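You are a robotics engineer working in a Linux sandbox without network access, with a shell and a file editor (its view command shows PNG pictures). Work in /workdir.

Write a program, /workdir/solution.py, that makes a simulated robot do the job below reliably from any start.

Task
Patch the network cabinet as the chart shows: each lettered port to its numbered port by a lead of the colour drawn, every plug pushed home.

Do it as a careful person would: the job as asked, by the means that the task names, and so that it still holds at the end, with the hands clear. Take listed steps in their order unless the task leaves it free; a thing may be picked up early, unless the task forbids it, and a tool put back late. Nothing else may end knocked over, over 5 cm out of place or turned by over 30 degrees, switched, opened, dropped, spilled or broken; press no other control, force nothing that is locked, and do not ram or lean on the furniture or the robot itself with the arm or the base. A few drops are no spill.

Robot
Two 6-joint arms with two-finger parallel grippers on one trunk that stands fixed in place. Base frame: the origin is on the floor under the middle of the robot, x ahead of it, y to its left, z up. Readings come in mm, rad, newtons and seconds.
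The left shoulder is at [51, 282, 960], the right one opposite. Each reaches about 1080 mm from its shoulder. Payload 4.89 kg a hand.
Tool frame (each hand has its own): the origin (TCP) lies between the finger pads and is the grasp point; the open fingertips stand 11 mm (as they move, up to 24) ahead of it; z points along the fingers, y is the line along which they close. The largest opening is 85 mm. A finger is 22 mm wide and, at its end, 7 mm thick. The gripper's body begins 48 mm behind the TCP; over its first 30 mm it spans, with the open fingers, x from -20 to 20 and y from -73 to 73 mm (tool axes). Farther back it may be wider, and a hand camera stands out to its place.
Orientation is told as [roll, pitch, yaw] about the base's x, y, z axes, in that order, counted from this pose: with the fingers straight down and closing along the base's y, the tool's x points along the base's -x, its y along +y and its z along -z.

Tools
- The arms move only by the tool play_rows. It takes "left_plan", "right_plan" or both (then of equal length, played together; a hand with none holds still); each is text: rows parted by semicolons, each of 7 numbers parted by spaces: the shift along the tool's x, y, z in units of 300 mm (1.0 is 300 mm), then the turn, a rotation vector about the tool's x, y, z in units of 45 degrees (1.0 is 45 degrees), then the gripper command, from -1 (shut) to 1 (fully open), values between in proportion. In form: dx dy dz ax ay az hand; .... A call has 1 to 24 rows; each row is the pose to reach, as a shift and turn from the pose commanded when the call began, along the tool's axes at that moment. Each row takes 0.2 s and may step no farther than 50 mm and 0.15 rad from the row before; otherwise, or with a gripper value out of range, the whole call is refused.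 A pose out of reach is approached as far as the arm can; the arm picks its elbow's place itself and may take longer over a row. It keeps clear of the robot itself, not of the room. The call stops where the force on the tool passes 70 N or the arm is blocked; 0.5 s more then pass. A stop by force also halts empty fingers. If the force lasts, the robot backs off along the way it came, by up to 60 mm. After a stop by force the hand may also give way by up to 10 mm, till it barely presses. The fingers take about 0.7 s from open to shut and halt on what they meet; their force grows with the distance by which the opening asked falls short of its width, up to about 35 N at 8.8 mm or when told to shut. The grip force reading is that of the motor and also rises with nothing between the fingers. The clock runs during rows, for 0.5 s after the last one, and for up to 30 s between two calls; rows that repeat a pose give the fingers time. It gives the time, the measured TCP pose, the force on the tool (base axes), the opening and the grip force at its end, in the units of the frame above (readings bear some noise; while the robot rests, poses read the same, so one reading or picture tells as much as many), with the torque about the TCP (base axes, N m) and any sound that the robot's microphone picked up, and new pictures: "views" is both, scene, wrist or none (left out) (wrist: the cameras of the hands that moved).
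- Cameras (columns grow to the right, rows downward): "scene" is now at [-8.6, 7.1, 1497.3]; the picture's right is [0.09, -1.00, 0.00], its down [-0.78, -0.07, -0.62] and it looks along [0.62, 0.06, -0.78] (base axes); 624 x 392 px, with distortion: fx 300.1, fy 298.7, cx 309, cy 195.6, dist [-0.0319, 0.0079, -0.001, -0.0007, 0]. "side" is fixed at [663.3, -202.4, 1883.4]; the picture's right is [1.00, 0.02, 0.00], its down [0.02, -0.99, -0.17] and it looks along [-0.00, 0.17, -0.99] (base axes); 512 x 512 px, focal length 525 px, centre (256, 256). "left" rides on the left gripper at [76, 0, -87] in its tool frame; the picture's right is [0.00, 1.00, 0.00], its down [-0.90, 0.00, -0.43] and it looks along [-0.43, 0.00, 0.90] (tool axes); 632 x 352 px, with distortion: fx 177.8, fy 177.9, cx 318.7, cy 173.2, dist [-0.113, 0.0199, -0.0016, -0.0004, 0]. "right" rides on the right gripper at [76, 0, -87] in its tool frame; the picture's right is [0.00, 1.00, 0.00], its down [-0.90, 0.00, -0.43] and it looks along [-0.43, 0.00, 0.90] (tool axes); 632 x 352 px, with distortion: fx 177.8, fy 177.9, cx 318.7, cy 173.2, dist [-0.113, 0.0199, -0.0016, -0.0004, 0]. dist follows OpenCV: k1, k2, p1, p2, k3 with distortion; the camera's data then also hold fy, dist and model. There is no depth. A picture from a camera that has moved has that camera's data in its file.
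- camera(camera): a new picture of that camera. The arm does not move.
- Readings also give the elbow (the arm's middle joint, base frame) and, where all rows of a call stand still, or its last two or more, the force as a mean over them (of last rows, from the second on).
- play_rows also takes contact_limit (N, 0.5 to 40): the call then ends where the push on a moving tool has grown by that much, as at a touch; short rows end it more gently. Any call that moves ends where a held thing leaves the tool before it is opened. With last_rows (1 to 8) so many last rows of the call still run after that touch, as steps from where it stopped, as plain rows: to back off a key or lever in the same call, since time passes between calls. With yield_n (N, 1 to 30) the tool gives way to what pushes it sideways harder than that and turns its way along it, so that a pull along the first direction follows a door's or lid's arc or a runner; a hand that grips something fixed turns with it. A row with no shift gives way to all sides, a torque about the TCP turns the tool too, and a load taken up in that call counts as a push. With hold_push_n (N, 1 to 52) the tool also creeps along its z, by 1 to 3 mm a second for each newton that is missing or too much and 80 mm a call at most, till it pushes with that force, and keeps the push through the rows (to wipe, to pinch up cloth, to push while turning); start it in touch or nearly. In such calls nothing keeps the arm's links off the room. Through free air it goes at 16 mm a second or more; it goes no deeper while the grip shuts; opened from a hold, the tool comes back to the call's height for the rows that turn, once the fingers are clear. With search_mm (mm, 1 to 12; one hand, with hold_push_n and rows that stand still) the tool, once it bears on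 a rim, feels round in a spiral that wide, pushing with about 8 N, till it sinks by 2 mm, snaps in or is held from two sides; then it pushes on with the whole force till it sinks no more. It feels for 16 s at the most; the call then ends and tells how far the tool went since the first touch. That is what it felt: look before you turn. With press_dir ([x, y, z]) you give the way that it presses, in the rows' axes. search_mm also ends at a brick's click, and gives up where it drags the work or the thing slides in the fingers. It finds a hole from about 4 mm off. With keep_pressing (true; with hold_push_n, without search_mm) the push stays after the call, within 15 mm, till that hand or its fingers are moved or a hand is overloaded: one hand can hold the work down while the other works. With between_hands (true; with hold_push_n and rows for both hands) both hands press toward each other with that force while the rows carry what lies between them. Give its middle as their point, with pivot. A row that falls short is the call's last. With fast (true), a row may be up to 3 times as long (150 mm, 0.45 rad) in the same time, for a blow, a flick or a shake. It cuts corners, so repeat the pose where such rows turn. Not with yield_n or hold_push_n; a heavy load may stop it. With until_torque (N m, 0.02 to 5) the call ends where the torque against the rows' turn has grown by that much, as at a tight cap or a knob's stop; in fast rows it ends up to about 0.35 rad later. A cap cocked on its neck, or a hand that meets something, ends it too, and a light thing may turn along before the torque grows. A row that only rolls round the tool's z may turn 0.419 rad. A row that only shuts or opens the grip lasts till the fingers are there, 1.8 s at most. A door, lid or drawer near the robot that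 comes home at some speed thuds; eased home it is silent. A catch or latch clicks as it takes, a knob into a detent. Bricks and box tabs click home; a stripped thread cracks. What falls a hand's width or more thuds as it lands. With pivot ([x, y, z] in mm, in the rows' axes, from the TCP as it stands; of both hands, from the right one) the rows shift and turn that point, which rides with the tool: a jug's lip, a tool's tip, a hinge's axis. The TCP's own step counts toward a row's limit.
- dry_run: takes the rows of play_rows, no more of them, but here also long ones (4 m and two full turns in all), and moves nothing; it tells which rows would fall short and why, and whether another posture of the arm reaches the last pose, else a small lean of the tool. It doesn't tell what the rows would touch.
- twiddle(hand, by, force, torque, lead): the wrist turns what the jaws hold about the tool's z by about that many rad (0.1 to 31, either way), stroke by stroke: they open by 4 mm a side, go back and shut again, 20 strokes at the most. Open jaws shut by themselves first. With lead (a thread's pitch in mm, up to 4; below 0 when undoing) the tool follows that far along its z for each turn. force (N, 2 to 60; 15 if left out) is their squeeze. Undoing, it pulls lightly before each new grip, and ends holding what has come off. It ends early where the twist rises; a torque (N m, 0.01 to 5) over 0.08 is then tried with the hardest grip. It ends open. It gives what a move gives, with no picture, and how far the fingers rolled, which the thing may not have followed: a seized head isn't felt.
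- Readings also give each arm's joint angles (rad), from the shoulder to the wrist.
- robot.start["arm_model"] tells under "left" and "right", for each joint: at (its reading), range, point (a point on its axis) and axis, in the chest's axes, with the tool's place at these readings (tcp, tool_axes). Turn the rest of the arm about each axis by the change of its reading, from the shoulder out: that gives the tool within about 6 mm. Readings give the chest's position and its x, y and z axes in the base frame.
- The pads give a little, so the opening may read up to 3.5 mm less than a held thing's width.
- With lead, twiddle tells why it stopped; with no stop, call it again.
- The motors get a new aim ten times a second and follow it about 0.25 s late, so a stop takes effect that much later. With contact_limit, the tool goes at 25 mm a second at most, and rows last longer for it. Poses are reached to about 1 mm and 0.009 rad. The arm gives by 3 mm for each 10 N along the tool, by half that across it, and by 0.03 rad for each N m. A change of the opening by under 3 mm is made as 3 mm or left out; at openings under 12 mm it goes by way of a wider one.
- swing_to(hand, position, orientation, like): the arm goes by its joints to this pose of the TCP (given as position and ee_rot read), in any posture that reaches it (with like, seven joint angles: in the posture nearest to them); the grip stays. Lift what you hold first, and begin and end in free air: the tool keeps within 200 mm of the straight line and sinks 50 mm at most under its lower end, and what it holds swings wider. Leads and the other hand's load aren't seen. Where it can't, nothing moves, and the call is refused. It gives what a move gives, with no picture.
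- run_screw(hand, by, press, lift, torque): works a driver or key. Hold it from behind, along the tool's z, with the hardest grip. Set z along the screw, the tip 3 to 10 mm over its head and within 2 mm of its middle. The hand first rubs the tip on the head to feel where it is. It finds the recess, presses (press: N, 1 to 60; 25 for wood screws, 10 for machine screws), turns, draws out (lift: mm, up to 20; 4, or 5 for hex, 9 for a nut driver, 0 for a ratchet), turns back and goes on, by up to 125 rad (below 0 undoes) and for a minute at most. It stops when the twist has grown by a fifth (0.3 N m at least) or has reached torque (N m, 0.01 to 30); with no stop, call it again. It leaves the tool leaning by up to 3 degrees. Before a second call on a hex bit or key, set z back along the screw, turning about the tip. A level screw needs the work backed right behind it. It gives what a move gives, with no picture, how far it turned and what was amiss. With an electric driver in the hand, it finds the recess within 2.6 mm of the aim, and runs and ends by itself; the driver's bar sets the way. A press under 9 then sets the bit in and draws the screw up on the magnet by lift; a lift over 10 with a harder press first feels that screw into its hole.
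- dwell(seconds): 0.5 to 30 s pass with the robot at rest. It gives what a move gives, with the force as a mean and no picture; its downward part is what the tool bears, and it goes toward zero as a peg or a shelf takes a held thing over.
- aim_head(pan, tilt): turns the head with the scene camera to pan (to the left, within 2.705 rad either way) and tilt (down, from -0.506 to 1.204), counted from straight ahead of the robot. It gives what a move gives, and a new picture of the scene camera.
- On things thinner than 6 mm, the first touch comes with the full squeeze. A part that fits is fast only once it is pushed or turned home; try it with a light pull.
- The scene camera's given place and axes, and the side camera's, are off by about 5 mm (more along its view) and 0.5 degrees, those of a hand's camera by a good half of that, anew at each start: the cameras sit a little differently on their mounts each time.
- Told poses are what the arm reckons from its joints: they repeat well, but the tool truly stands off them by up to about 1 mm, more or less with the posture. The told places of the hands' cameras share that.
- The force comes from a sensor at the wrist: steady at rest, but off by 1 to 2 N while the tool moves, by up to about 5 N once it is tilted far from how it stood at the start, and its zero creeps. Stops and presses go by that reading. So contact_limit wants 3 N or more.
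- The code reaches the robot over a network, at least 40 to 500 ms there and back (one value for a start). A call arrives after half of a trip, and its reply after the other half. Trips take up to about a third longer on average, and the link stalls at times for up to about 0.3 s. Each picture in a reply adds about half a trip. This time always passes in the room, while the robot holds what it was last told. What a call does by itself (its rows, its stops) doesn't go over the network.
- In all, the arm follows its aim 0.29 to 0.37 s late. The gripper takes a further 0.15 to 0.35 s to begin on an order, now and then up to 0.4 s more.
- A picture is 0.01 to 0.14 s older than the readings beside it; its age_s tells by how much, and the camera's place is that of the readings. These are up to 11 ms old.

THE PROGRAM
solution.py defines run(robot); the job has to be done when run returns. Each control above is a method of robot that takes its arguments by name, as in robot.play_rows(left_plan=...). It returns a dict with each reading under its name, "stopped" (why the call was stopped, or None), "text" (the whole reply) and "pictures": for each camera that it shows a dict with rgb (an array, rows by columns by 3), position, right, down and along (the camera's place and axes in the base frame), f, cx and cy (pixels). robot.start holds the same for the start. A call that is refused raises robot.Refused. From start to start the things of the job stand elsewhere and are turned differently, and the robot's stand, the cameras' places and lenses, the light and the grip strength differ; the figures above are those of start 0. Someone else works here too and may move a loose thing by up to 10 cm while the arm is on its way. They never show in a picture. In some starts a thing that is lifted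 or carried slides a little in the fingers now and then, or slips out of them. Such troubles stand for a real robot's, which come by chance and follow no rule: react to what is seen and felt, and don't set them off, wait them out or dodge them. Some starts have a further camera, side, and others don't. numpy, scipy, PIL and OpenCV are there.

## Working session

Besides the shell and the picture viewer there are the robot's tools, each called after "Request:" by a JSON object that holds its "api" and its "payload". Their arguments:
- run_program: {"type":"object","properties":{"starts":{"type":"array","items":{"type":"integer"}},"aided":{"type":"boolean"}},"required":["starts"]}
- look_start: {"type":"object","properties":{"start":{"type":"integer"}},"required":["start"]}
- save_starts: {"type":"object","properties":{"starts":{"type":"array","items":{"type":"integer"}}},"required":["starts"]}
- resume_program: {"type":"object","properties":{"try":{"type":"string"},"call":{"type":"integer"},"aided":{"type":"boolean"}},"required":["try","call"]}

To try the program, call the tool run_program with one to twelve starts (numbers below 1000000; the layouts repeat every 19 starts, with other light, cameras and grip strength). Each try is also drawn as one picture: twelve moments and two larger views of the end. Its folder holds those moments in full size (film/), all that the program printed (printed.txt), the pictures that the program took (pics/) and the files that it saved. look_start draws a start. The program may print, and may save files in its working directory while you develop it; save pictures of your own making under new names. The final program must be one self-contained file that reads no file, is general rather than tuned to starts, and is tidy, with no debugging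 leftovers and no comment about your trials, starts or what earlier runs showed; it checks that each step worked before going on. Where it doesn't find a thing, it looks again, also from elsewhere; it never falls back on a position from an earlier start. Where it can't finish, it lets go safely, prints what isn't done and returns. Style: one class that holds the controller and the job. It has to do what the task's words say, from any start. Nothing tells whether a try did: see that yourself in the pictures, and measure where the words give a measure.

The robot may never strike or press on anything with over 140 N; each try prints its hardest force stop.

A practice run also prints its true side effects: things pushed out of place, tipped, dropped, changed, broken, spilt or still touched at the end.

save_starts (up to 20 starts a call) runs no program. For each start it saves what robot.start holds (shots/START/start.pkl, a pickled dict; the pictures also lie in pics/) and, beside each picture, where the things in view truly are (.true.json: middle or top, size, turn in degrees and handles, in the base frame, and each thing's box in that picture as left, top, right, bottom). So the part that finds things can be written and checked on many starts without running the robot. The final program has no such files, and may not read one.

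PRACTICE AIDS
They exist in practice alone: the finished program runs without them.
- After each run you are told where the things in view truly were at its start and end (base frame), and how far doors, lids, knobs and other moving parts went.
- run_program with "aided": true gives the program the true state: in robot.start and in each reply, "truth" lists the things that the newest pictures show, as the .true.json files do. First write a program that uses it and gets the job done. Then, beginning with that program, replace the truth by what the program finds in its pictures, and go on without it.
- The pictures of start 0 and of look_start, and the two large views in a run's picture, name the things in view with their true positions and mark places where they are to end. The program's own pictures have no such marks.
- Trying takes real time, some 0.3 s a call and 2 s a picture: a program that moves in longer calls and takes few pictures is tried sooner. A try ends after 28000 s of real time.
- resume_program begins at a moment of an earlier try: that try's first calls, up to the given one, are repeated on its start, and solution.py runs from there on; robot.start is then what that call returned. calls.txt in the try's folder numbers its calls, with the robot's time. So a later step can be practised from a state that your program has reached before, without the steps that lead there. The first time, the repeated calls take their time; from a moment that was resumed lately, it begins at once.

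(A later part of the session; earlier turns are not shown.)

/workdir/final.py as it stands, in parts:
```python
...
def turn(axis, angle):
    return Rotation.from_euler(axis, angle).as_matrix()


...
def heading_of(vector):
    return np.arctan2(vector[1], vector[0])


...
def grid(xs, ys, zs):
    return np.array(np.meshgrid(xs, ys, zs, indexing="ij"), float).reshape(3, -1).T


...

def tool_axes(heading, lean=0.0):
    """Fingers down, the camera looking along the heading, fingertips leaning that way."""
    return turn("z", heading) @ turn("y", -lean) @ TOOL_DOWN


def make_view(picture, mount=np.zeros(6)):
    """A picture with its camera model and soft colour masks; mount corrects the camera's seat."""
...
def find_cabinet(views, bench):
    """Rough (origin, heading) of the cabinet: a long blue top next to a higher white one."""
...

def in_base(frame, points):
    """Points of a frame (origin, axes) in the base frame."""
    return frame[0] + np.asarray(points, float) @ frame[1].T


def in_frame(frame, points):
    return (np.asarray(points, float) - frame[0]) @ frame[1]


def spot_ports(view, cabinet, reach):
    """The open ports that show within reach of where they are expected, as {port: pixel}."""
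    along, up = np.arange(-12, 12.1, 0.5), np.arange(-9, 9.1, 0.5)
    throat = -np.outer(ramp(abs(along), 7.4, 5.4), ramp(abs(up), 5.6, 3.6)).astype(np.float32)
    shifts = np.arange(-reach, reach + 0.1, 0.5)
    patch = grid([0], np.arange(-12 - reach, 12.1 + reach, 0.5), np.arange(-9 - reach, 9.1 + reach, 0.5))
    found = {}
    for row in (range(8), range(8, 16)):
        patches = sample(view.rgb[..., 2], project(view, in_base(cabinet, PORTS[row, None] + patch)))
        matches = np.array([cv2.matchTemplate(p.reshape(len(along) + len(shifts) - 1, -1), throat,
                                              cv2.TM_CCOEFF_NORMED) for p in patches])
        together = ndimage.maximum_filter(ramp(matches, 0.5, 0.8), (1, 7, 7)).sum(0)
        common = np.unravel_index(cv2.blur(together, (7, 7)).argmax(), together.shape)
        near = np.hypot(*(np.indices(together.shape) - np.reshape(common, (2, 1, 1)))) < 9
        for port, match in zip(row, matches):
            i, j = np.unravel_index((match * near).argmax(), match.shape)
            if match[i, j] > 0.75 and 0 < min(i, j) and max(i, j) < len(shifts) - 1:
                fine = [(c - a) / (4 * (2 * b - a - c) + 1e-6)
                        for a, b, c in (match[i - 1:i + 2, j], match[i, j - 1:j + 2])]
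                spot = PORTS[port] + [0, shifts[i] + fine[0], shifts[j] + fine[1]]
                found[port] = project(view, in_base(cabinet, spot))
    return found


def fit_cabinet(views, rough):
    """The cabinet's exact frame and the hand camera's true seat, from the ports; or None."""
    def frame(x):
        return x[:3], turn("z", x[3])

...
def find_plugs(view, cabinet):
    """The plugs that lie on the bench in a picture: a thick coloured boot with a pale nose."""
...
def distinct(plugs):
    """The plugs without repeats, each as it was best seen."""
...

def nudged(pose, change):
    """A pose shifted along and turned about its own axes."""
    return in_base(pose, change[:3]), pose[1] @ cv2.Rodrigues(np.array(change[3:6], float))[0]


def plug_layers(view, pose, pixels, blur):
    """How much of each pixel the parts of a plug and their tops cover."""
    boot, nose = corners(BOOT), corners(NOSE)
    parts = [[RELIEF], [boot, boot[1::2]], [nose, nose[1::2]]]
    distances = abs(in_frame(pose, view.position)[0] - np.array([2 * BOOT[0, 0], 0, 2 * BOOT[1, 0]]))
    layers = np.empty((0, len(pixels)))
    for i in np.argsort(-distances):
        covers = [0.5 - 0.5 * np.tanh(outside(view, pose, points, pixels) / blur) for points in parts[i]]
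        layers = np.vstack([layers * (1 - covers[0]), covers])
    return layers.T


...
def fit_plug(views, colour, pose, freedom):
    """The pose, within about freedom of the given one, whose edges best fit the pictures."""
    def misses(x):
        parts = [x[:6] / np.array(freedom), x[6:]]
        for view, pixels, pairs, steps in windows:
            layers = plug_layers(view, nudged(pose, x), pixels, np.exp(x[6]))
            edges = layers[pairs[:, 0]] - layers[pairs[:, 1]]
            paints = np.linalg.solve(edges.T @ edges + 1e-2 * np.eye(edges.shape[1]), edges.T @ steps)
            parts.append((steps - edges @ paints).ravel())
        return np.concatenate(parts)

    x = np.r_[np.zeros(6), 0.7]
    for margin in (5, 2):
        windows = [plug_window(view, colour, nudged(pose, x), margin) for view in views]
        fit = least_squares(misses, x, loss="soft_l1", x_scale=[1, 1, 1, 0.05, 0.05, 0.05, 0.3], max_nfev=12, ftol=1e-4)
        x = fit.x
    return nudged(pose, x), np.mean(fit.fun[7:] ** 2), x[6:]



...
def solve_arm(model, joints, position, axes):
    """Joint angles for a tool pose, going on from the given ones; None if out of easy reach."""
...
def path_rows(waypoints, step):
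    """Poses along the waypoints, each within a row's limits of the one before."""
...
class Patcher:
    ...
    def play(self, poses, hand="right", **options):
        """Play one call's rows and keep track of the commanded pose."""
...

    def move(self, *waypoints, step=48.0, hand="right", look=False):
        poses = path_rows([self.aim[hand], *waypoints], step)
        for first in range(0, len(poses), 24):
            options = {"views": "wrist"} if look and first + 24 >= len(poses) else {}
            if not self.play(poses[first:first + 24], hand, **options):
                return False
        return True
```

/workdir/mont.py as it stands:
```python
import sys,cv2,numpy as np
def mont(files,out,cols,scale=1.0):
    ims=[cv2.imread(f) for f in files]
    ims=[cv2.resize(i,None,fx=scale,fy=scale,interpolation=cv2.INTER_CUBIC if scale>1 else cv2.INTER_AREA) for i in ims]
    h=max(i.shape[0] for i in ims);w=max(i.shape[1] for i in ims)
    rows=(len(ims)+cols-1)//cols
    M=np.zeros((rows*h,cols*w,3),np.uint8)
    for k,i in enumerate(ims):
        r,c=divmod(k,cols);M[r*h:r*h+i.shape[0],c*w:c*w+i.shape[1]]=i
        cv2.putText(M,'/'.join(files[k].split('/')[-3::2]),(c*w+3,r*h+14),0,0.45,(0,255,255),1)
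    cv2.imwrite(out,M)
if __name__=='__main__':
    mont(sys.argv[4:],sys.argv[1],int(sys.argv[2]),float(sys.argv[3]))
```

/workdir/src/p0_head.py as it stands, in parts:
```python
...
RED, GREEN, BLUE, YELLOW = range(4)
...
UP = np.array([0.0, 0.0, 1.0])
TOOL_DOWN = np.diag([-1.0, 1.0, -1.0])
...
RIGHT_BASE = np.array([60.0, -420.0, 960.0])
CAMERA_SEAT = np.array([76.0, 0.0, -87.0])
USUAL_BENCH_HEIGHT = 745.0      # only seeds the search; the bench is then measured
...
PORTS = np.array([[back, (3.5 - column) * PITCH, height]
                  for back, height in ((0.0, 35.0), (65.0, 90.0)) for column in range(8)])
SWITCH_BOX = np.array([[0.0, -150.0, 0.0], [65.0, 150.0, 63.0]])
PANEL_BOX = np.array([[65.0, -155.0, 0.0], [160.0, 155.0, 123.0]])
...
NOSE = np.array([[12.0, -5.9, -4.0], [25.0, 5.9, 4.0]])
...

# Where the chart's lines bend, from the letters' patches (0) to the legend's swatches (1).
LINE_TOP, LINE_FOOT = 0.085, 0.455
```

```bash
cd /workdir && python3 - <<'E'
s=open('src/p0_head.py').read()
s=s.replace('''
# Where the chart''','''
# The hand in the tool's frame, as (depth along the fingers, half thickness, half width).
FINGERTIP = 24.0
HAND_SHAPE = ((22, 11, 21), (-12, 11, 25), (-30, 18, 50), (-48, 20, 66), (-78, 30, 66), (-110, 40, 45))
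GRIP_POINT = np.array([-4.0, 0.0, 19.0])      # where the middle of a held boot sits
NARROW, WIDE = 26.0, 85.0                     # openings for taking a plug and for looking

# Where the chart''')
s=s.replace('''def tool_axes(heading, lean=0.0):''','''XX''')
open('src/p0_head.py','w').write(s)
s=open('src/p1_geom.py').read()
s=s.replace('''def tool_axes(heading, lean=0.0):
    """Fingers down, the camera looking along the heading, fingertips leaning that way."""
    return turn("z", heading) @ turn("y", -lean) @ TOOL_DOWN
''','''def in_base(frame, points):
    """Points of a frame (origin, axes) in the base frame."""
    return frame[0] + np.asarray(points, float) @ frame[1].T


def in_frame(frame, points):
    return (np.asarray(points, float) - frame[0]) @ frame[1]


def nudged(pose, change):
    """A pose shifted along, and then turned about, its own axes."""
    change = np.r_[change, np.zeros(3)]
    return in_base(pose, change[:3]), pose[1] @ cv2.Rodrigues(change[3:6])[0]


def raised(pose, height):
    return pose[0] + height * UP, pose[1]


def tool_axes(heading, lean=0.0, roll=0.0):
    """Fingers down, the camera looking along the heading, fingertips leaning that way and left."""
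    return turn("z", heading) @ turn("x", roll) @ turn("y", -lean) @ TOOL_DOWN
''')
open('src/p1_geom.py','w').write(s)
s=open('src/p4_ports.py').read(); s=s[s.index('def spot_ports'):]; open('src/p4_ports.py','w').write(s)
s=open('src/p5_plugs.py').read(); i=s.index('def nudged'); j=s.index('def plug_layers'); s=s[:i]+s[j:]
s=s.replace("return nudged(pose, x), np.mean(fit.fun[7:] ** 2), x[6:]","return nudged(pose, x), np.mean(fit.fun[7:] ** 2) if len(fit.fun) > 100 else 1.0")
s=s.replace("parts = [x[:6] / np.array(freedom), x[6:]]","parts = [x[:6] / np.array(freedom), x[6:]]")
open('src/p5_plugs.py','w').write(s)
s=open('src/p6_arm.py').read()
s+='''def hand_points(pose):
    """Points on the outside of the nearly shut hand and its camera, in the base frame."""
    points = [grid([-thick, 0, thick], np.linspace(-wide, wide, 5), [depth]) for depth, thick, wide in HAND_SHAPE]
    return in_base(pose, np.vstack(points + [CAMERA_SEAT + grid([-20, 20], [-45, 0, 45], [0, -25])]))


def gap_to_cabinet(cabinet, points):
    local = in_frame(cabinet, points)
    return min(np.linalg.norm(local - np.clip(local, *box), axis=1).min() for box in (SWITCH_BOX, PANEL_BOX))


'''
open('src/p6_arm.py','w').write(s)
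s=open('src/p9_job.py').read()
s=s[:s.index('    def move(')]+'''    def move(self, *waypoints, step=48.0, hand="right", **options):
        poses = path_rows([self.aim[hand], *waypoints], step)
        return all(self.play(poses[first:first + 24], hand, **options) for first in range(0, len(poses), 24))

    def set_opening(self, width):
        self.opening["right"] = width
        self.play([self.aim["right"]])

    def look(self):
        return make_view(self.robot.camera(camera="right")["pictures"]["right"], self.mount)

    def reaches(self, *poses):
        return all(solve_arm(self.arm, self.arm.at, *pose) is not None for pose in poses)

    def travel(self, target, height=190.0, **options):
        """Go to a pose, by way of a safe height unless the straight way is clear of the cabinet."""
        start = self.aim["right"]
        straight = np.vstack([hand_points(pose) for pose in path_rows([start, target], 20)])
        if gap_to_cabinet(self.cabinet, straight) > 15 and straight[:, 2].min() > self.cabinet[0][2] + 110:
            return self.move(target, **options)
        over = [raised(pose, max(self.cabinet[0][2] + height - pose[0][2], 0)) for pose in (start, target)]
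        return self.move(*over, target, **options)

    def viewpoint(self, point, distance, heading=None):
        """A tool pose from which the hand's camera looks at a point as steeply as the arm allows."""
        for lean in np.arange(0, 1.0, 0.1):
            axes = tool_axes(heading_of(point - RIGHT_BASE) if heading is None else heading, lean)
            pose = point - axes @ (CAMERA_SEAT + [0, 0, distance]), axes
            if self.reaches(pose):
                return pose
        return None

    def locate_cabinet(self):
        pictures = self.robot.start["pictures"]
        origin, heading = find_cabinet([make_view(pictures[name]) for name in ("scene", "right", "left")],
                                       USUAL_BENCH_HEIGHT)
        self.cabinet = origin, turn("z", heading)
        views = []
        for camera, skew, lean in (([-150, 0, 190], 0, 0.1), ([-170, -70, 135], 0.5, 0.55),
                                   ([-170, 0, 125], 0, 0.6), ([-170, 70, 135], -0.5, 0.55)):
            axes = tool_axes(heading + skew, lean)
            pose = in_base(self.cabinet, camera) - axes @ CAMERA_SEAT, axes
            self.move(pose) if views else self.travel(pose)
            views.append(self.look())
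        self.cabinet, self.mount = fit_cabinet(views, self.cabinet)

    def survey(self, spots):
        plugs = []
        for spot in spots:
            self.travel(self.viewpoint(in_base(self.cabinet, [*spot, 0]), 310))
            plugs += find_plugs(self.look(), self.cabinet)
        return distinct(plugs)

    def grasps(self, plug):
        """Ways to grip a plug, the best first, as (tool pose, whether it can go into a port so)."""
        heading = heading_of(plug.pose[1][:, 0])
        pitch = np.arcsin(plug.pose[1][2, 0])
        ways = [(abs(lean - 0.15) + 2 * abs(roll) + 0.3 * reverse, reverse, lean, roll)
                for reverse in (0, 1) for lean in np.arange(-0.6, 0.8, 0.15) for roll in np.arange(-0.4, 0.41, 0.1)]
        for _, reverse, lean, roll in sorted(ways):
            axes = tool_axes(heading + reverse * np.pi, lean, roll)
            sag = 11 * abs(np.sin(lean)) + 20 * abs(np.sin(roll))
            tips = in_base(plug.pose, [GRIP_POINT[0], 0, 0]) - axes[:, 2] * (sag - 5) / -axes[2, 2]
            pose = tips - FINGERTIP * axes[:, 2], axes
            above = nudged(pose, [0, 0, -60])
            if (gap_to_cabinet(self.cabinet, np.vstack([hand_points(pose), hand_points(above)])) > 5
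                    and self.reaches(pose, above)):
                return pose, not reverse and abs(roll) < 0.01 and -0.03 < lean - pitch < 0.35
        return None, False

    def port_pose(self, port, shift):
        """The tool pose that puts the held plug's tip at a port's mouth, plus a shift."""
        axes = self.cabinet[1] @ self.held[1].T
        boot = in_base(self.cabinet, PORTS[port] + shift - [NOSE[1, 0], 0, 0])
        return boot - axes @ self.held[0], axes
'''
open('src/p9_job.py','w').write(s)
E
cat > ex.py <<'E'

def run(robot):
    import pickle
    np.set_printoptions(precision=2,suppress=True,linewidth=200)
    L=open('log.txt','w')
    def log(*a): print(*a,file=L,flush=True)
    j=Patcher(robot)
    p,a=j.pose('left'); j.move((np.r_[p[:2],1250],a),(np.array([420,420,1350.]),a),hand='left')
    j.locate_cabinet(); cab=j.cabinet; log(cab,j.mount); pickle.dump((cab,j.mount),open('cab.pkl','wb'))
    d=cab[0]+cab[1]@[-100,0,100]-[0,0,1497]; robot.aim_head(pan=heading_of(d),tilt=np.arctan2(-d[2],np.hypot(*d[:2])))
    def state(tag):
        r=j.reading; log(tag,'t',r['t'],'stop',r['stopped'],'heard',r.get('heard'),'w',r['right_gripper_width'],'F',np.array(r['right_force'])@cab[1],'tcp',in_frame(cab,j.pose()[0]))
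    def take(plug):
        j.opening['right']=NARROW
        pose,direct=j.grasps(plug); above=nudged(pose,[0,0,-60])
        side=max((nudged(above,[0,s*90,-25]) for s in (1,-1)),key=lambda q:gap_to_cabinet(cab,hand_points(q)))
        j.travel(side); v1=j.look(); j.move(above); v2=j.look()
        near=min((p for p in find_plugs(v2,cab)+find_plugs(v1,cab) if p.colour==plug.colour),key=lambda p:np.linalg.norm(p.pose[0]-plug.pose[0]))
        fit,res=fit_plug([v1,v2],plug.colour,near.pose,[5,5,3,.3,.2,.3]); e=Rotation.from_matrix(cab[1].T@fit[1]).as_euler('xyz')
        log('fit',in_frame(cab,fit[0]),e,res)
        if abs(e[1])<0.07 and fit[0][2]-cab[0][2]<8.5: fit=(np.r_[fit[0][:2],cab[0][2]+6],turn('z',heading_of(fit[1][:,0])))
        plug.pose=fit; pose,direct=j.grasps(plug)
        j.move(nudged(pose,[0,0,-20])); j.move(pose,contact_limit=6); state('down')
        j.set_opening(0); state('shut'); T=j.pose(); 
        x=T[1].T@fit[1][:,0]; j.held=in_frame(T,fit[0])*[1,0,1],turn('y',-np.arctan2(x[2],x[0]))@np.diag([1,1,1.])
        j.held=j.held[0],np.array([[x[0],0,-x[2]],[0,1,0],[x[2],0,x[0]]])/np.hypot(x[0],x[2]); j.held[1][1,1]=1
        log('held',j.held[0],x); inhand(plug)
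    def inhand(plug):
        v=j.look(); T=j.pose(); P=(in_base(T,j.held[0]),T[1]@j.held[1])
        f,res=fit_plug([v],plug.colour,P,[3,1,3,.001,.2,.001]); log('inhand',in_frame(P,f[0]),cv2.Rodrigues(P[1].T@f[1])[0].ravel(),round(res,2))
    def insert(port,plug):
        j.move(j.port_pose(port,[-6,0,0])); inhand(plug); state('pre')
        j.move(j.port_pose(port,[7,0,0]),contact_limit=5,step=4); state('in')
        def depth(): return in_frame(cab,in_base(j.pose(),j.held[0]+j.held[1][:,0]*25))-PORTS[port]
        log('tip',depth()); pd=j.held[1][:,0].tolist()
        if depth()[0]<4:
            j.play([j.aim['right']]*2,hold_push_n=12,search_mm=4,press_dir=pd); j.aim['right']=j.pose(); state('search'); log('tip',depth())
        for f in (15,20,25,30,35):
            j.play([j.pose()]*5 if 0 else [j.aim['right']]*5,hold_push_n=f,press_dir=pd); j.aim['right']=j.pose(); state('push%d'%f); log('tip',depth())
            if j.reading.get('heard'): break
        j.set_opening(24); state('open'); j.move(raised(j.pose(),100)); state('up')
    plugs=[p for p in j.survey([(0,260)]) if p.score>0.7]
    for n,(colour,lo,hi,side) in enumerate(((RED,3,12,-1),(GREEN,4,11,-1),(BLUE,2,8,1))):
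        if n: j.opening['right']=WIDE; plugs=[p for p in j.survey([(0,260)]) if p.score>0.7]
        cs=sorted([p for p in plugs if p.colour==colour and in_frame(cab,p.pose[0])[1]>60],key=lambda p:in_frame(cab,p.pose[0])[0])[:2]
        plug=max(cs,key=lambda p:-side*in_frame(cab,p.pose[0])[0]); log('LEAD',colour,[in_frame(cab,p.pose[0]) for p in cs])
        take(plug)
        j.move(raised(j.aim['right'],370)); robot.camera(camera='scene')
        j.move(j.port_pose(lo,[-70,side*60,340])); robot.camera(camera='scene'); robot.camera(camera='right')
        j.move(j.port_pose(lo,[-70,side*60,170]),step=25); robot.camera(camera='scene'); robot.camera(camera='right')
        j.move(j.port_pose(lo,[-20,side*60,0]),step=25); robot.camera(camera='scene')
        insert(lo,plug)
        j.opening['right']=WIDE; j.travel(j.viewpoint(in_base(cab,[-100,PORTS[lo][1]+side*50,0]),240,heading_of(cab[1][:,0])))
        cs=[p for p in find_plugs(j.look(),cab) if p.colour==colour]; log('mates',[(in_frame(cab,p.pose[0]),round(heading_of(cab[1].T@p.pose[1][:,0]),2),round(p.score,2)) for p in cs])
        cs=[p for p in cs if in_frame(cab,p.pose[0])[0]<-15 and p.score>0.5]
        if not cs: return
        plug=min(cs,key=lambda p:np.linalg.norm(in_frame(cab,p.pose[0])-[-70,PORTS[lo][1]+side*60,0]))
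        take(plug)
        j.move(raised(j.aim['right'],130),j.port_pose(hi,[-20,0,45]),j.port_pose(hi,[-12,0,0])); 
        insert(hi,plug)
        j.opening['right']=WIDE; j.travel(j.viewpoint(in_base(cab,[-60,0,0]),260,heading_of(cab[1][:,0]))); j.look(); robot.camera(camera='scene')
E
./build.sh; cat final.py ex.py > solution.py; python3 -c "import solution"
```

```text
(no output)
```

Request:
{"api": "run_program", "payload": {"starts": [22,26,33,34]}}

```text
start 22: the program ran to its end; ended at 211 s after 162 calls; force stops 0; side effects: none; picture: runs/007_start22/film.png
truly, at the start (base frame, mm): blue patch lead middle [448.0, -50.0, 745.0]; blue plug middle [549.0, -45.0, 748.0], turned -75.0 degrees; blue plug middle [537.0, -2.0, 748.0], turned -75.0 degrees; yellow patch lead middle [898.0, -28.0, 745.0]; yellow plug middle [800.0, -52.0, 748.0], turned 91.0 degrees; yellow plug middle [799.0, -8.0, 748.0], turned 91.0 degrees; blue patch lead middle [281.0, 9.0, 745.0]; blue plug middle [381.0, -10.0, 748.0], turned -88.0 degrees; blue plug middle [379.0, 34.0, 748.0], turned -88.0 degrees; green patch lead middle [977.0, -23.0, 746.0]; green plug middle [876.0, -27.0, 748.0], turned 79.0 degrees; green plug middle [883.0, 17.0, 748.0], turned 80.0 degrees; red patch lead middle [336.0, 89.0, 745.0]; red plug middle [435.0, 67.0, 748.0], turned -90.0 degrees; red plug middle [435.0, 111.0, 748.0], turned -90.0 degrees; yellow patch lead middle [964.0, 70.0, 745.0]
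truly, at the end (base frame, mm): blue patch lead middle [569.0, 10.0, 789.0]; blue plug middle [617.0, 73.0, 777.0], turned 11.0 degrees; blue plug middle [546.0, 126.0, 832.0], turned 10.0 degrees; yellow patch lead middle [897.0, -28.0, 745.0]; yellow plug middle [800.0, -54.0, 748.0], turned 92.0 degrees; yellow plug middle [799.0, -8.0, 748.0], turned 91.0 degrees; blue patch lead middle [281.0, 9.0, 745.0]; blue plug middle [381.0, -10.0, 748.0], turned -88.0 degrees; blue plug middle [379.0, 34.0, 748.0], turned -88.0 degrees; green patch lead middle [667.0, 20.0, 800.0]; green plug middle [773.0, -20.0, 751.0], turned -21.0 degrees; green plug middle [635.0, 140.0, 832.0], turned 11.0 degrees; red patch lead middle [676.0, 37.0, 776.0]; red plug middle [664.0, 148.0, 832.0], turned 10.0 degrees; red plug middle [646.0, 78.0, 777.0], turned 11.0 degrees; yellow patch lead middle [964.0, 70.0, 745.0]

start 26: the program ran to its end; ended at 255 s after 170 calls; force stops 0; side effects: none; picture: runs/007_start26/film.png
truly, at the start (base frame, mm): blue patch lead middle [416.0, -12.0, 745.0]; blue plug middle [487.0, -85.0, 748.0], turned -123.0 degrees; blue plug middle [511.0, -48.0, 748.0], turned -123.0 degrees; yellow patch lead middle [828.0, -336.0, 745.0]; yellow plug middle [742.0, -284.0, 748.0], turned 46.0 degrees; yellow plug middle [772.0, -252.0, 748.0], turned 46.0 degrees; blue patch lead middle [435.0, 115.0, 745.0]; blue plug middle [466.0, 18.0, 748.0], turned -149.0 degrees; blue plug middle [504.0, 40.0, 748.0], turned -150.0 degrees; green patch lead middle [893.0, -302.0, 745.0]; green plug middle [817.0, -236.0, 748.0], turned 37.0 degrees; green plug middle [852.0, -210.0, 748.0], turned 37.0 degrees; red patch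 lead middle [474.0, 223.0, 745.0]; red plug middle [491.0, 124.0, 748.0], turned -157.0 degrees; red plug middle [532.0, 141.0, 748.0], turned -158.0 degrees; yellow patch lead middle [852.0, -164.0, 748.0]
truly, at the end (base frame, mm): blue patch lead middle [549.0, 15.0, 776.0]; blue plug middle [511.0, -118.0, 751.0], turned 171.0 degrees; blue plug middle [652.0, 86.0, 833.0], turned -34.0 degrees; yellow patch lead middle [829.0, -338.0, 745.0]; yellow plug middle [742.0, -284.0, 748.0], turned 47.0 degrees; yellow plug middle [777.0, -255.0, 748.0], turned 47.0 degrees; blue patch lead middle [567.0, -91.0, 753.0]; blue plug middle [663.0, -2.0, 777.0], turned -35.0 degrees; blue plug middle [454.0, -22.0, 748.0], turned 45.0 degrees; green patch lead middle [894.0, -303.0, 745.0]; green plug middle [820.0, -236.0, 748.0], turned 34.0 degrees; green plug middle [853.0, -210.0, 748.0], turned 36.0 degrees; red patch lead middle [679.0, -69.0, 775.0]; red plug middle [749.0, 17.0, 832.0], turned -38.0 degrees; red plug middle [687.0, -19.0, 777.0], turned -36.0 degrees; yellow patch lead middle [852.0, -165.0, 748.0]

start 33: the program ran to its end; ended at 57 s after 42 calls; force stops 0; side effects: none; picture: runs/007_start33/film.png
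truly, at the start (base frame, mm): blue patch lead middle [467.0, -89.0, 745.0]; blue plug middle [558.0, -132.0, 748.0], turned -102.0 degrees; blue plug middle [568.0, -89.0, 748.0], turned -102.0 degrees; yellow patch lead middle [783.0, -310.0, 745.0]; yellow plug middle [711.0, -245.0, 748.0], turned 45.0 degrees; yellow plug middle [743.0, -214.0, 748.0], turned 45.0 degrees; blue patch lead middle [445.0, 78.0, 745.0]; blue plug middle [519.0, 8.0, 748.0], turned -120.0 degrees; blue plug middle [541.0, 46.0, 748.0], turned -120.0 degrees; green patch lead middle [913.0, -302.0, 745.0]; green plug middle [813.0, -285.0, 748.0], turned 68.0 degrees; green plug middle [830.0, -244.0, 748.0], turned 68.0 degrees; red patch lead middle [491.0, 172.0, 745.0]; red plug middle [548.0, 88.0, 748.0], turned -133.0 degrees; red plug middle [578.0, 120.0, 748.0], turned -133.0 degrees; yellow patch lead middle [994.0, -281.0, 745.0]
truly, at the end (base frame, mm): blue patch lead middle [467.0, -89.0, 745.0]; blue plug middle [558.0, -132.0, 748.0], turned -102.0 degrees; blue plug middle [568.0, -89.0, 748.0], turned -102.0 degrees; yellow patch lead middle [783.0, -310.0, 745.0]; yellow plug middle [711.0, -245.0, 748.0], turned 45.0 degrees; yellow plug middle [743.0, -214.0, 748.0], turned 45.0 degrees; blue patch lead middle [445.0, 78.0, 745.0]; blue plug middle [519.0, 8.0, 748.0], turned -120.0 degrees; blue plug middle [541.0, 46.0, 748.0], turned -120.0 degrees; green patch lead middle [913.0, -302.0, 745.0]; green plug middle [813.0, -285.0, 748.0], turned 68.0 degrees; green plug middle [830.0, -244.0, 748.0], turned 68.0 degrees; red patch lead middle [603.0, -186.0, 710.0]; red plug middle [609.0, -204.0, 562.0], turned -112.0 degrees; red plug middle [672.0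, -83.0, 778.0], turned -44.0 degrees; yellow patch lead middle [994.0, -281.0, 745.0]

start 34: the program ran to its end; ended at 274 s after 169 calls; force stops 0; side effects: none; picture: runs/007_start34/film.png
truly, at the start (base frame, mm): blue patch lead middle [451.0, -152.0, 745.0]; blue plug middle [552.0, -160.0, 748.0], turned -82.0 degrees; blue plug middle [545.0, -117.0, 748.0], turned -82.0 degrees; yellow patch lead middle [970.0, -168.0, 745.0]; yellow plug middle [869.0, -170.0, 748.0], turned 79.0 degrees; yellow plug middle [878.0, -127.0, 748.0], turned 79.0 degrees; blue patch lead middle [313.0, -113.0, 745.0]; blue plug middle [414.0, -119.0, 748.0], turned -82.0 degrees; blue plug middle [407.0, -75.0, 748.0], turned -80.0 degrees; green patch lead middle [799.0, -10.0, 745.0]; green plug middle [738.0, -91.0, 748.0], turned 131.0 degrees; green plug middle [709.0, -58.0, 748.0], turned 131.0 degrees; red patch lead middle [327.0, -39.0, 745.0]; red plug middle [429.0, -31.0, 748.0], turned -72.0 degrees; red plug middle [414.0, 11.0, 748.0], turned -73.0 degrees; yellow patch lead middle [982.0, 33.0, 745.0]
truly, at the end (base frame, mm): blue patch lead middle [489.0, -36.0, 774.0]; blue plug middle [574.0, -142.0, 751.0], turned -130.0 degrees; blue plug middle [524.0, 86.0, 832.0], turned -9.0 degrees; yellow patch lead middle [970.0, -168.0, 745.0]; yellow plug middle [869.0, -170.0, 748.0], turned 79.0 degrees; yellow plug middle [878.0, -127.0, 748.0], turned 79.0 degrees; blue patch lead middle [551.0, -115.0, 753.0]; blue plug middle [570.0, 10.0, 777.0], turned -9.0 degrees; blue plug middle [434.0, -102.0, 748.0], turned 62.0 degrees; green patch lead middle [640.0, 17.0, 840.0]; green plug middle [681.0, -64.0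, 762.0], turned 54.0 degrees; green plug middle [611.0, 67.0, 832.0], turned -12.0 degrees; red patch lead middle [613.0, -44.0, 775.0]; red plug middle [642.0, 63.0, 832.0], turned -11.0 degrees; red plug middle [599.0, 5.0, 777.0], turned -12.0 degrees; yellow patch lead middle [982.0, 33.0, 745.0]
```

```bash
cd /workdir; cat runs/007_start22/log.txt | cut -c1-170; python3 mont.py v/m.png 3 1 $(ls runs/007_start22/pics/*scene.png | tail -n +3)
```

```text
(array([658.29,  90.73, 743.86]), array([[-0.18, -0.98,  0.  ],
       [ 0.98, -0.18,  0.  ],
       [ 0.  ,  0.  ,  1.  ]])) [-0.37 -0.5  -5.21  0.    0.   -0.  ]
LEAD 0 [array([ 18.56, 225.88,   5.6 ]), array([ 61.83, 217.9 ,   5.6 ])]
fit [ 61.53 216.52   4.53] [ 0.01 -0.   -1.75] 0.18979387352498953
down t 25.0 stop None heard None w 25.9 F [-0.43 -0.12  0.5 ] tcp [ 62.78 223.71  26.24]
shut t 26.3 stop None heard None w 14.0 F [-0.38  0.17  1.  ] tcp [ 62.68 223.73  26.14]
held [-4.2  0.  21. ] [-0.99  0.    0.15]
inhand [-5.8   0.79  4.08] [-0.    0.01  0.  ] 0.3
inhand [ 0.05  0.79 -0.29] [-0.  0. -0.] 0.26
pre t 38.3 stop None heard None w 14.0 F [-0.02 -0.1  -0.3 ] tcp [-38.06  15.45  54.84]
in t 40.5 stop stopped in row 4 (right hand): the force on the tool changed by as much as was asked; the commanded pose now lies on the row's line, as far along as the to
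tip [ 6.32 -0.72 -0.2 ]
push15 t 42.2 stop None heard None w 14.0 F [-9.41 -0.3   1.7 ] tcp [-20.35  14.42  55.04]
tip [11.8  -0.62 -0.33]
push20 t 44.0 stop None heard snap w 14.0 F [-20.57  -0.17   2.3 ] tcp [-17.82  14.36  55.24]
tip [14.19 -0.61 -0.35]
open t 46.1 stop None heard None w 24.1 F [-0.69  0.13  0.5 ] tcp [-17.82  14.36  55.24]
up t 47.5 stop None heard None w 24.1 F [-0.5  0.6 -0.4] tcp [-12.96  14.78 155.34]
mates [(array([-38.1 , -94.34,   5.6 ]), np.float64(-0.36), np.float64(1.0)), (array([  30.83, -216.87,    5.6 ]), np.float64(1.39), np.float64(1.0)), (array([  73.22, -2
fit [-36.15 -96.48   4.42] [-0.01 -0.02 -0.44] 0.19963338613971765
down t 55.8 stop None heard None w 25.9 F [-0.03  0.92  0.6 ] tcp [-42.21 -93.1   26.54]
shut t 57.1 stop None heard None w 14.0 F [0.19 0.47 0.6 ] tcp [-42.18 -92.9   26.34]
held [-3.86 -0.   21.15] [-0.99 -0.    0.15]
inhand [-0.02  0.99 -0.86] [-0.   -0.01  0.  ] 0.29
inhand [-1.14  0.81  0.56] [ 0.    0.   -0.01] 0.42
pre t 60.5 stop None heard None w 14.0 F [-0.18  0.13  0.3 ] tcp [ 26.44 -15.26 110.34]
in t 62.6 stop stopped in row 4 (right hand): the force on the tool changed by as much as was asked; the commanded pose now lies on the row's line, as far along as the to
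tip [ 5.62 -0.72 -0.13]
push15 t 64.3 stop None heard None w 14.0 F [-13.53  -0.56   1.4 ] tcp [ 42.67 -15.51 110.64]
tip [ 9.35 -0.57 -0.15]
push20 t 66.0 stop None heard snap w 14.0 F [-11.95   0.27   0.2 ] tcp [ 47.4  -15.77 110.64]
tip [14.09 -0.79 -0.15]
open t 68.0 stop None heard None w 24.1 F [-0.07  0.72  0.4 ] tcp [ 47.81 -15.74 110.64]
up t 69.3 stop None heard None w 24.1 F [-0.01  0.51  0.  ] tcp [ 51.45 -15.3  210.74]
LEAD 1 [array([105.3 , 238.84,   5.6 ]), array([144.07, 217.45,   5.6 ])]
fit [143.74 216.82   5.54] [ 0.01 -0.   -2.04] 0.18876945556146965
down t 82.0 stop None heard None w 25.9 F [-0.3   0.05  0.7 ] tcp [147.56 223.03  26.34]
shut t 83.6 stop None heard None w 14.0 F [-0.18  0.13  1.1 ] tcp [147.56 223.03  26.24]
held [-4.16 -0.   21.1 ] [-0.99  0.    0.15]
inhand [-2.51  0.58  1.98] [-0.   -0.01  0.  ] 0.39
inhand [-0.12  1.13  0.35] [ 0.    0.01 -0.  ] 0.3
pre t 96.0 stop None heard None w 14.0 F [ 0.04  0.2  -0.2 ] tcp [-38.85 -15.32  55.04]
in t 98.0 stop stopped in row 4 (right hand): the force on the tool changed by as much as was asked; the commanded pose now lies on the row's line, as far along as the to
tip [ 4.48 -0.68  0.  ]
push15 t 99.7 stop None heard None w 14.0 F [-11.77   0.14   1.1 ] tcp [-23.25 -16.16  55.74]
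tip [ 8.82 -1.01  0.18]
push20 t 101.4 stop None heard snap w 14.0 F [-16.07   1.64   1.9 ] tcp [-18.47 -15.62  55.34]
tip [13.6  -0.42 -0.22]
open t 103.2 stop None heard None w 23.8 F [0.6 0.5 0.7] tcp [-18.84 -15.96  55.84]
up t 104.5 stop None heard None w 24.1 F [ 0.13  0.69 -0.1 ] tcp [-13.05 -14.89 155.24]
mates [(array([-154.69, -193.51,    5.6 ]), np.float64(1.21), np.float64(1.0)), (array([-112.51, -207.39,    5.6 ]), np.float64(1.21), np.float64(1.0)), (array([-193.  , 
fit [-112.93 -206.84    3.4 ] [-0.08 -0.05  1.22] 0.21152872220221366
down t 113.9 stop None heard None w 26.3 F [0.45 0.22 0.9 ] tcp [-112.21 -208.01   26.14]
shut t 115.2 stop None heard None w 14.0 F [0.43 0.12 0.8 ] tcp [-112.13 -208.13   25.94]
held [-3.76  0.   19.6 ] [-0.99  0.   -0.14]
inhand [-8.39  1.12 12.08] [ 0.    0.14 -0.  ] 0.53
inhand [-3.06  0.18  3.95] [-0.   -0.05 -0.03] 0.62
pre t 119.8 stop None heard None w 14.0 F [0.05 0.3  0.6 ] tcp [ 32.23  15.6  109.54]
in t 121.6 stop stopped in row 4 (right hand): the force on the tool changed by as much as was asked; the commanded pose now lies on the row's line, as far along as the t
tip [ 3.37 -0.02  0.75]
search t 125.7 stop stopped in row 2 (right hand): it sank and bears again, or is held from two sides; the commanded pose is now the measured one heard None w 14.0 F [-0.
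tip [10.22 -0.91  1.53]
push15 t 127.4 stop None heard None w 14.0 F [-14.04   2.69   5.1 ] tcp [ 50.87  14.1  112.54]
tip [10.75 -0.87  1.31]
push20 t 129.2 stop None heard None w 14.0 F [-19.84   2.13   5.7 ] tcp [ 51.36  14.01 112.54]
tip [11.18 -0.97  1.23]
push25 t 130.9 stop None heard None w 14.0 F [-24.92   3.27   6.3 ] tcp [ 51.54  13.87 112.84]
tip [11.23 -1.08  1.38]
push30 t 132.6 stop None heard None w 14.0 F [-29.74   6.91   8.  ] tcp [ 52.95  13.81 112.54]
tip [12.79 -1.08  1.26]
push35 t 134.3 stop None heard None w 14.0 F [-30.39   5.6   10.8 ] tcp [ 56.62  13.85 115.04]
tip [16.5  -1.05  3.81]
open t 137.1 stop None heard None w 23.8 F [0.16 2.51 1.2 ] tcp [ 52.85  14.34 112.24]
up t 138.4 stop None heard None w 24.1 F [-0.11  0.53  1.  ] tcp [ 63.83  15.47 209.94]
LEAD 2 [array([-113.25,  134.3 ,    5.6 ]), array([-67.8 , 138.12,   5.6 ])]
fit [-112.84  132.4     4.56] [ 0.01 -0.   -1.49] 0.22914847220475032
down t 149.9 stop None heard None w 25.9 F [ 0.47 -0.19  0.7 ] tcp [-113.07  139.71   25.94]
shut t 151.3 stop None heard None w 14.0 F [ 0.24 -0.35  0.8 ] tcp [-112.97  139.69   25.84]
held [-4.23 -0.   20.7 ] [-0.99  0.    0.15]
inhand [-10.52   0.99   8.42] [-0.    0.03  0.  ] 0.5
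inhand [-0.42  0.93  0.28] [-0. -0.  0.] 0.21
pre t 162.9 stop None heard None w 14.0 F [-0.14  1.45  0.  ] tcp [-37.86  45.2   54.04]
in t 164.6 stop stopped in row 4 (right hand): the force on the tool changed by as much as was asked; the commanded pose now lies on the row's line, as far along as the t
tip [ 3.51 -0.63 -0.2 ]
search t 172.7 stop stopped in row 2 (right hand): it sank and bears again, or is held from two sides; the commanded pose is now the measured one heard None w 14.0 F [-1.
tip [ 9.1  -0.7  -0.44]
push15 t 174.5 stop None heard None w 14.0 F [-15.67   3.8    3.2 ] tcp [-21.93  43.38  56.04]
tip [ 9.26 -0.81 -0.45]
push20 t 176.2 stop None heard None w 14.0 F [-20.45   4.89   3.9 ] tcp [-21.83  43.36  56.14]
tip [ 9.27 -0.78 -0.47]
push25 t 177.9 stop None heard None w 14.0 F [-22.98   2.2    2.9 ] tcp [-21.3   43.47  56.24]
tip [ 9.74 -0.71 -0.47]
push30 t 179.6 stop None heard None w 14.0 F [-28.17   4.38   5.2 ] tcp [-21.1   43.43  56.24]
tip [ 9.85 -0.76 -0.59]
push35 t 181.4 stop None heard snap w 14.0 F [-33.    6.9   6.1] tcp [-16.18  43.65  55.64]
tip [14.7  -0.56 -1.28]
open t 183.5 stop None heard None w 23.8 F [-0.36  3.02  0.8 ] tcp [-16.1   44.65  55.44]
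up t 184.8 stop None heard None w 24.1 F [0.66 0.28 0.7 ] tcp [ -6.57  44.52 154.34]
mates [(array([-94.46, 239.23,   5.6 ]), np.float64(1.21), np.float64(1.0)), (array([-47.82, 293.68,   5.6 ]), np.float64(-1.75), np.float64(1.0)), (array([ -4.18, 287.67
fit [-95.31 239.66   5.67] [ 0.01 -0.01  1.17] 0.24786003559413233
down t 194.3 stop None heard None w 26.3 F [-0.06  0.21  0.7 ] tcp [-97.21 232.88  26.14]
shut t 195.8 stop None heard None w 14.0 F [-0.06  0.21  0.6 ] tcp [-97.23 232.78  26.34]
held [-4.    0.   21.16] [-0.99  0.    0.15]
inhand [-17.03   0.88  14.58] [-0.    0.05 -0.  ] 0.52
inhand [-1.95  0.88  1.49] [-0.    0.01  0.  ] 0.29
pre t 200.3 stop None heard None w 14.0 F [-0.15  0.84  0.3 ] tcp [ 26.91 104.74 110.14]
in t 202.2 stop stopped in row 4 (right hand): the force on the tool changed by as much as was asked; the commanded pose now lies on the row's line, as far along as the t
tip [ 5.13 -0.5  -0.24]
push15 t 203.9 stop None heard None w 14.0 F [-13.47  -1.38   1.7 ] tcp [ 42.78 104.26 110.34]
tip [ 9.7  -0.81 -0.26]
push20 t 205.7 stop None heard snap w 14.0 F [-11.39  -0.54   1.8 ] tcp [ 47.39 104.43 110.34]
tip [14.34 -0.64 -0.19]
open t 207.8 stop None heard None w 24.1 F [-0.66  0.83  0.4 ] tcp [ 47.92 104.53 110.44]
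up t 209.1 stop None heard None w 24.1 F [0.29 0.46 0.1 ] tcp [ 50.78 105.73 210.64]
```

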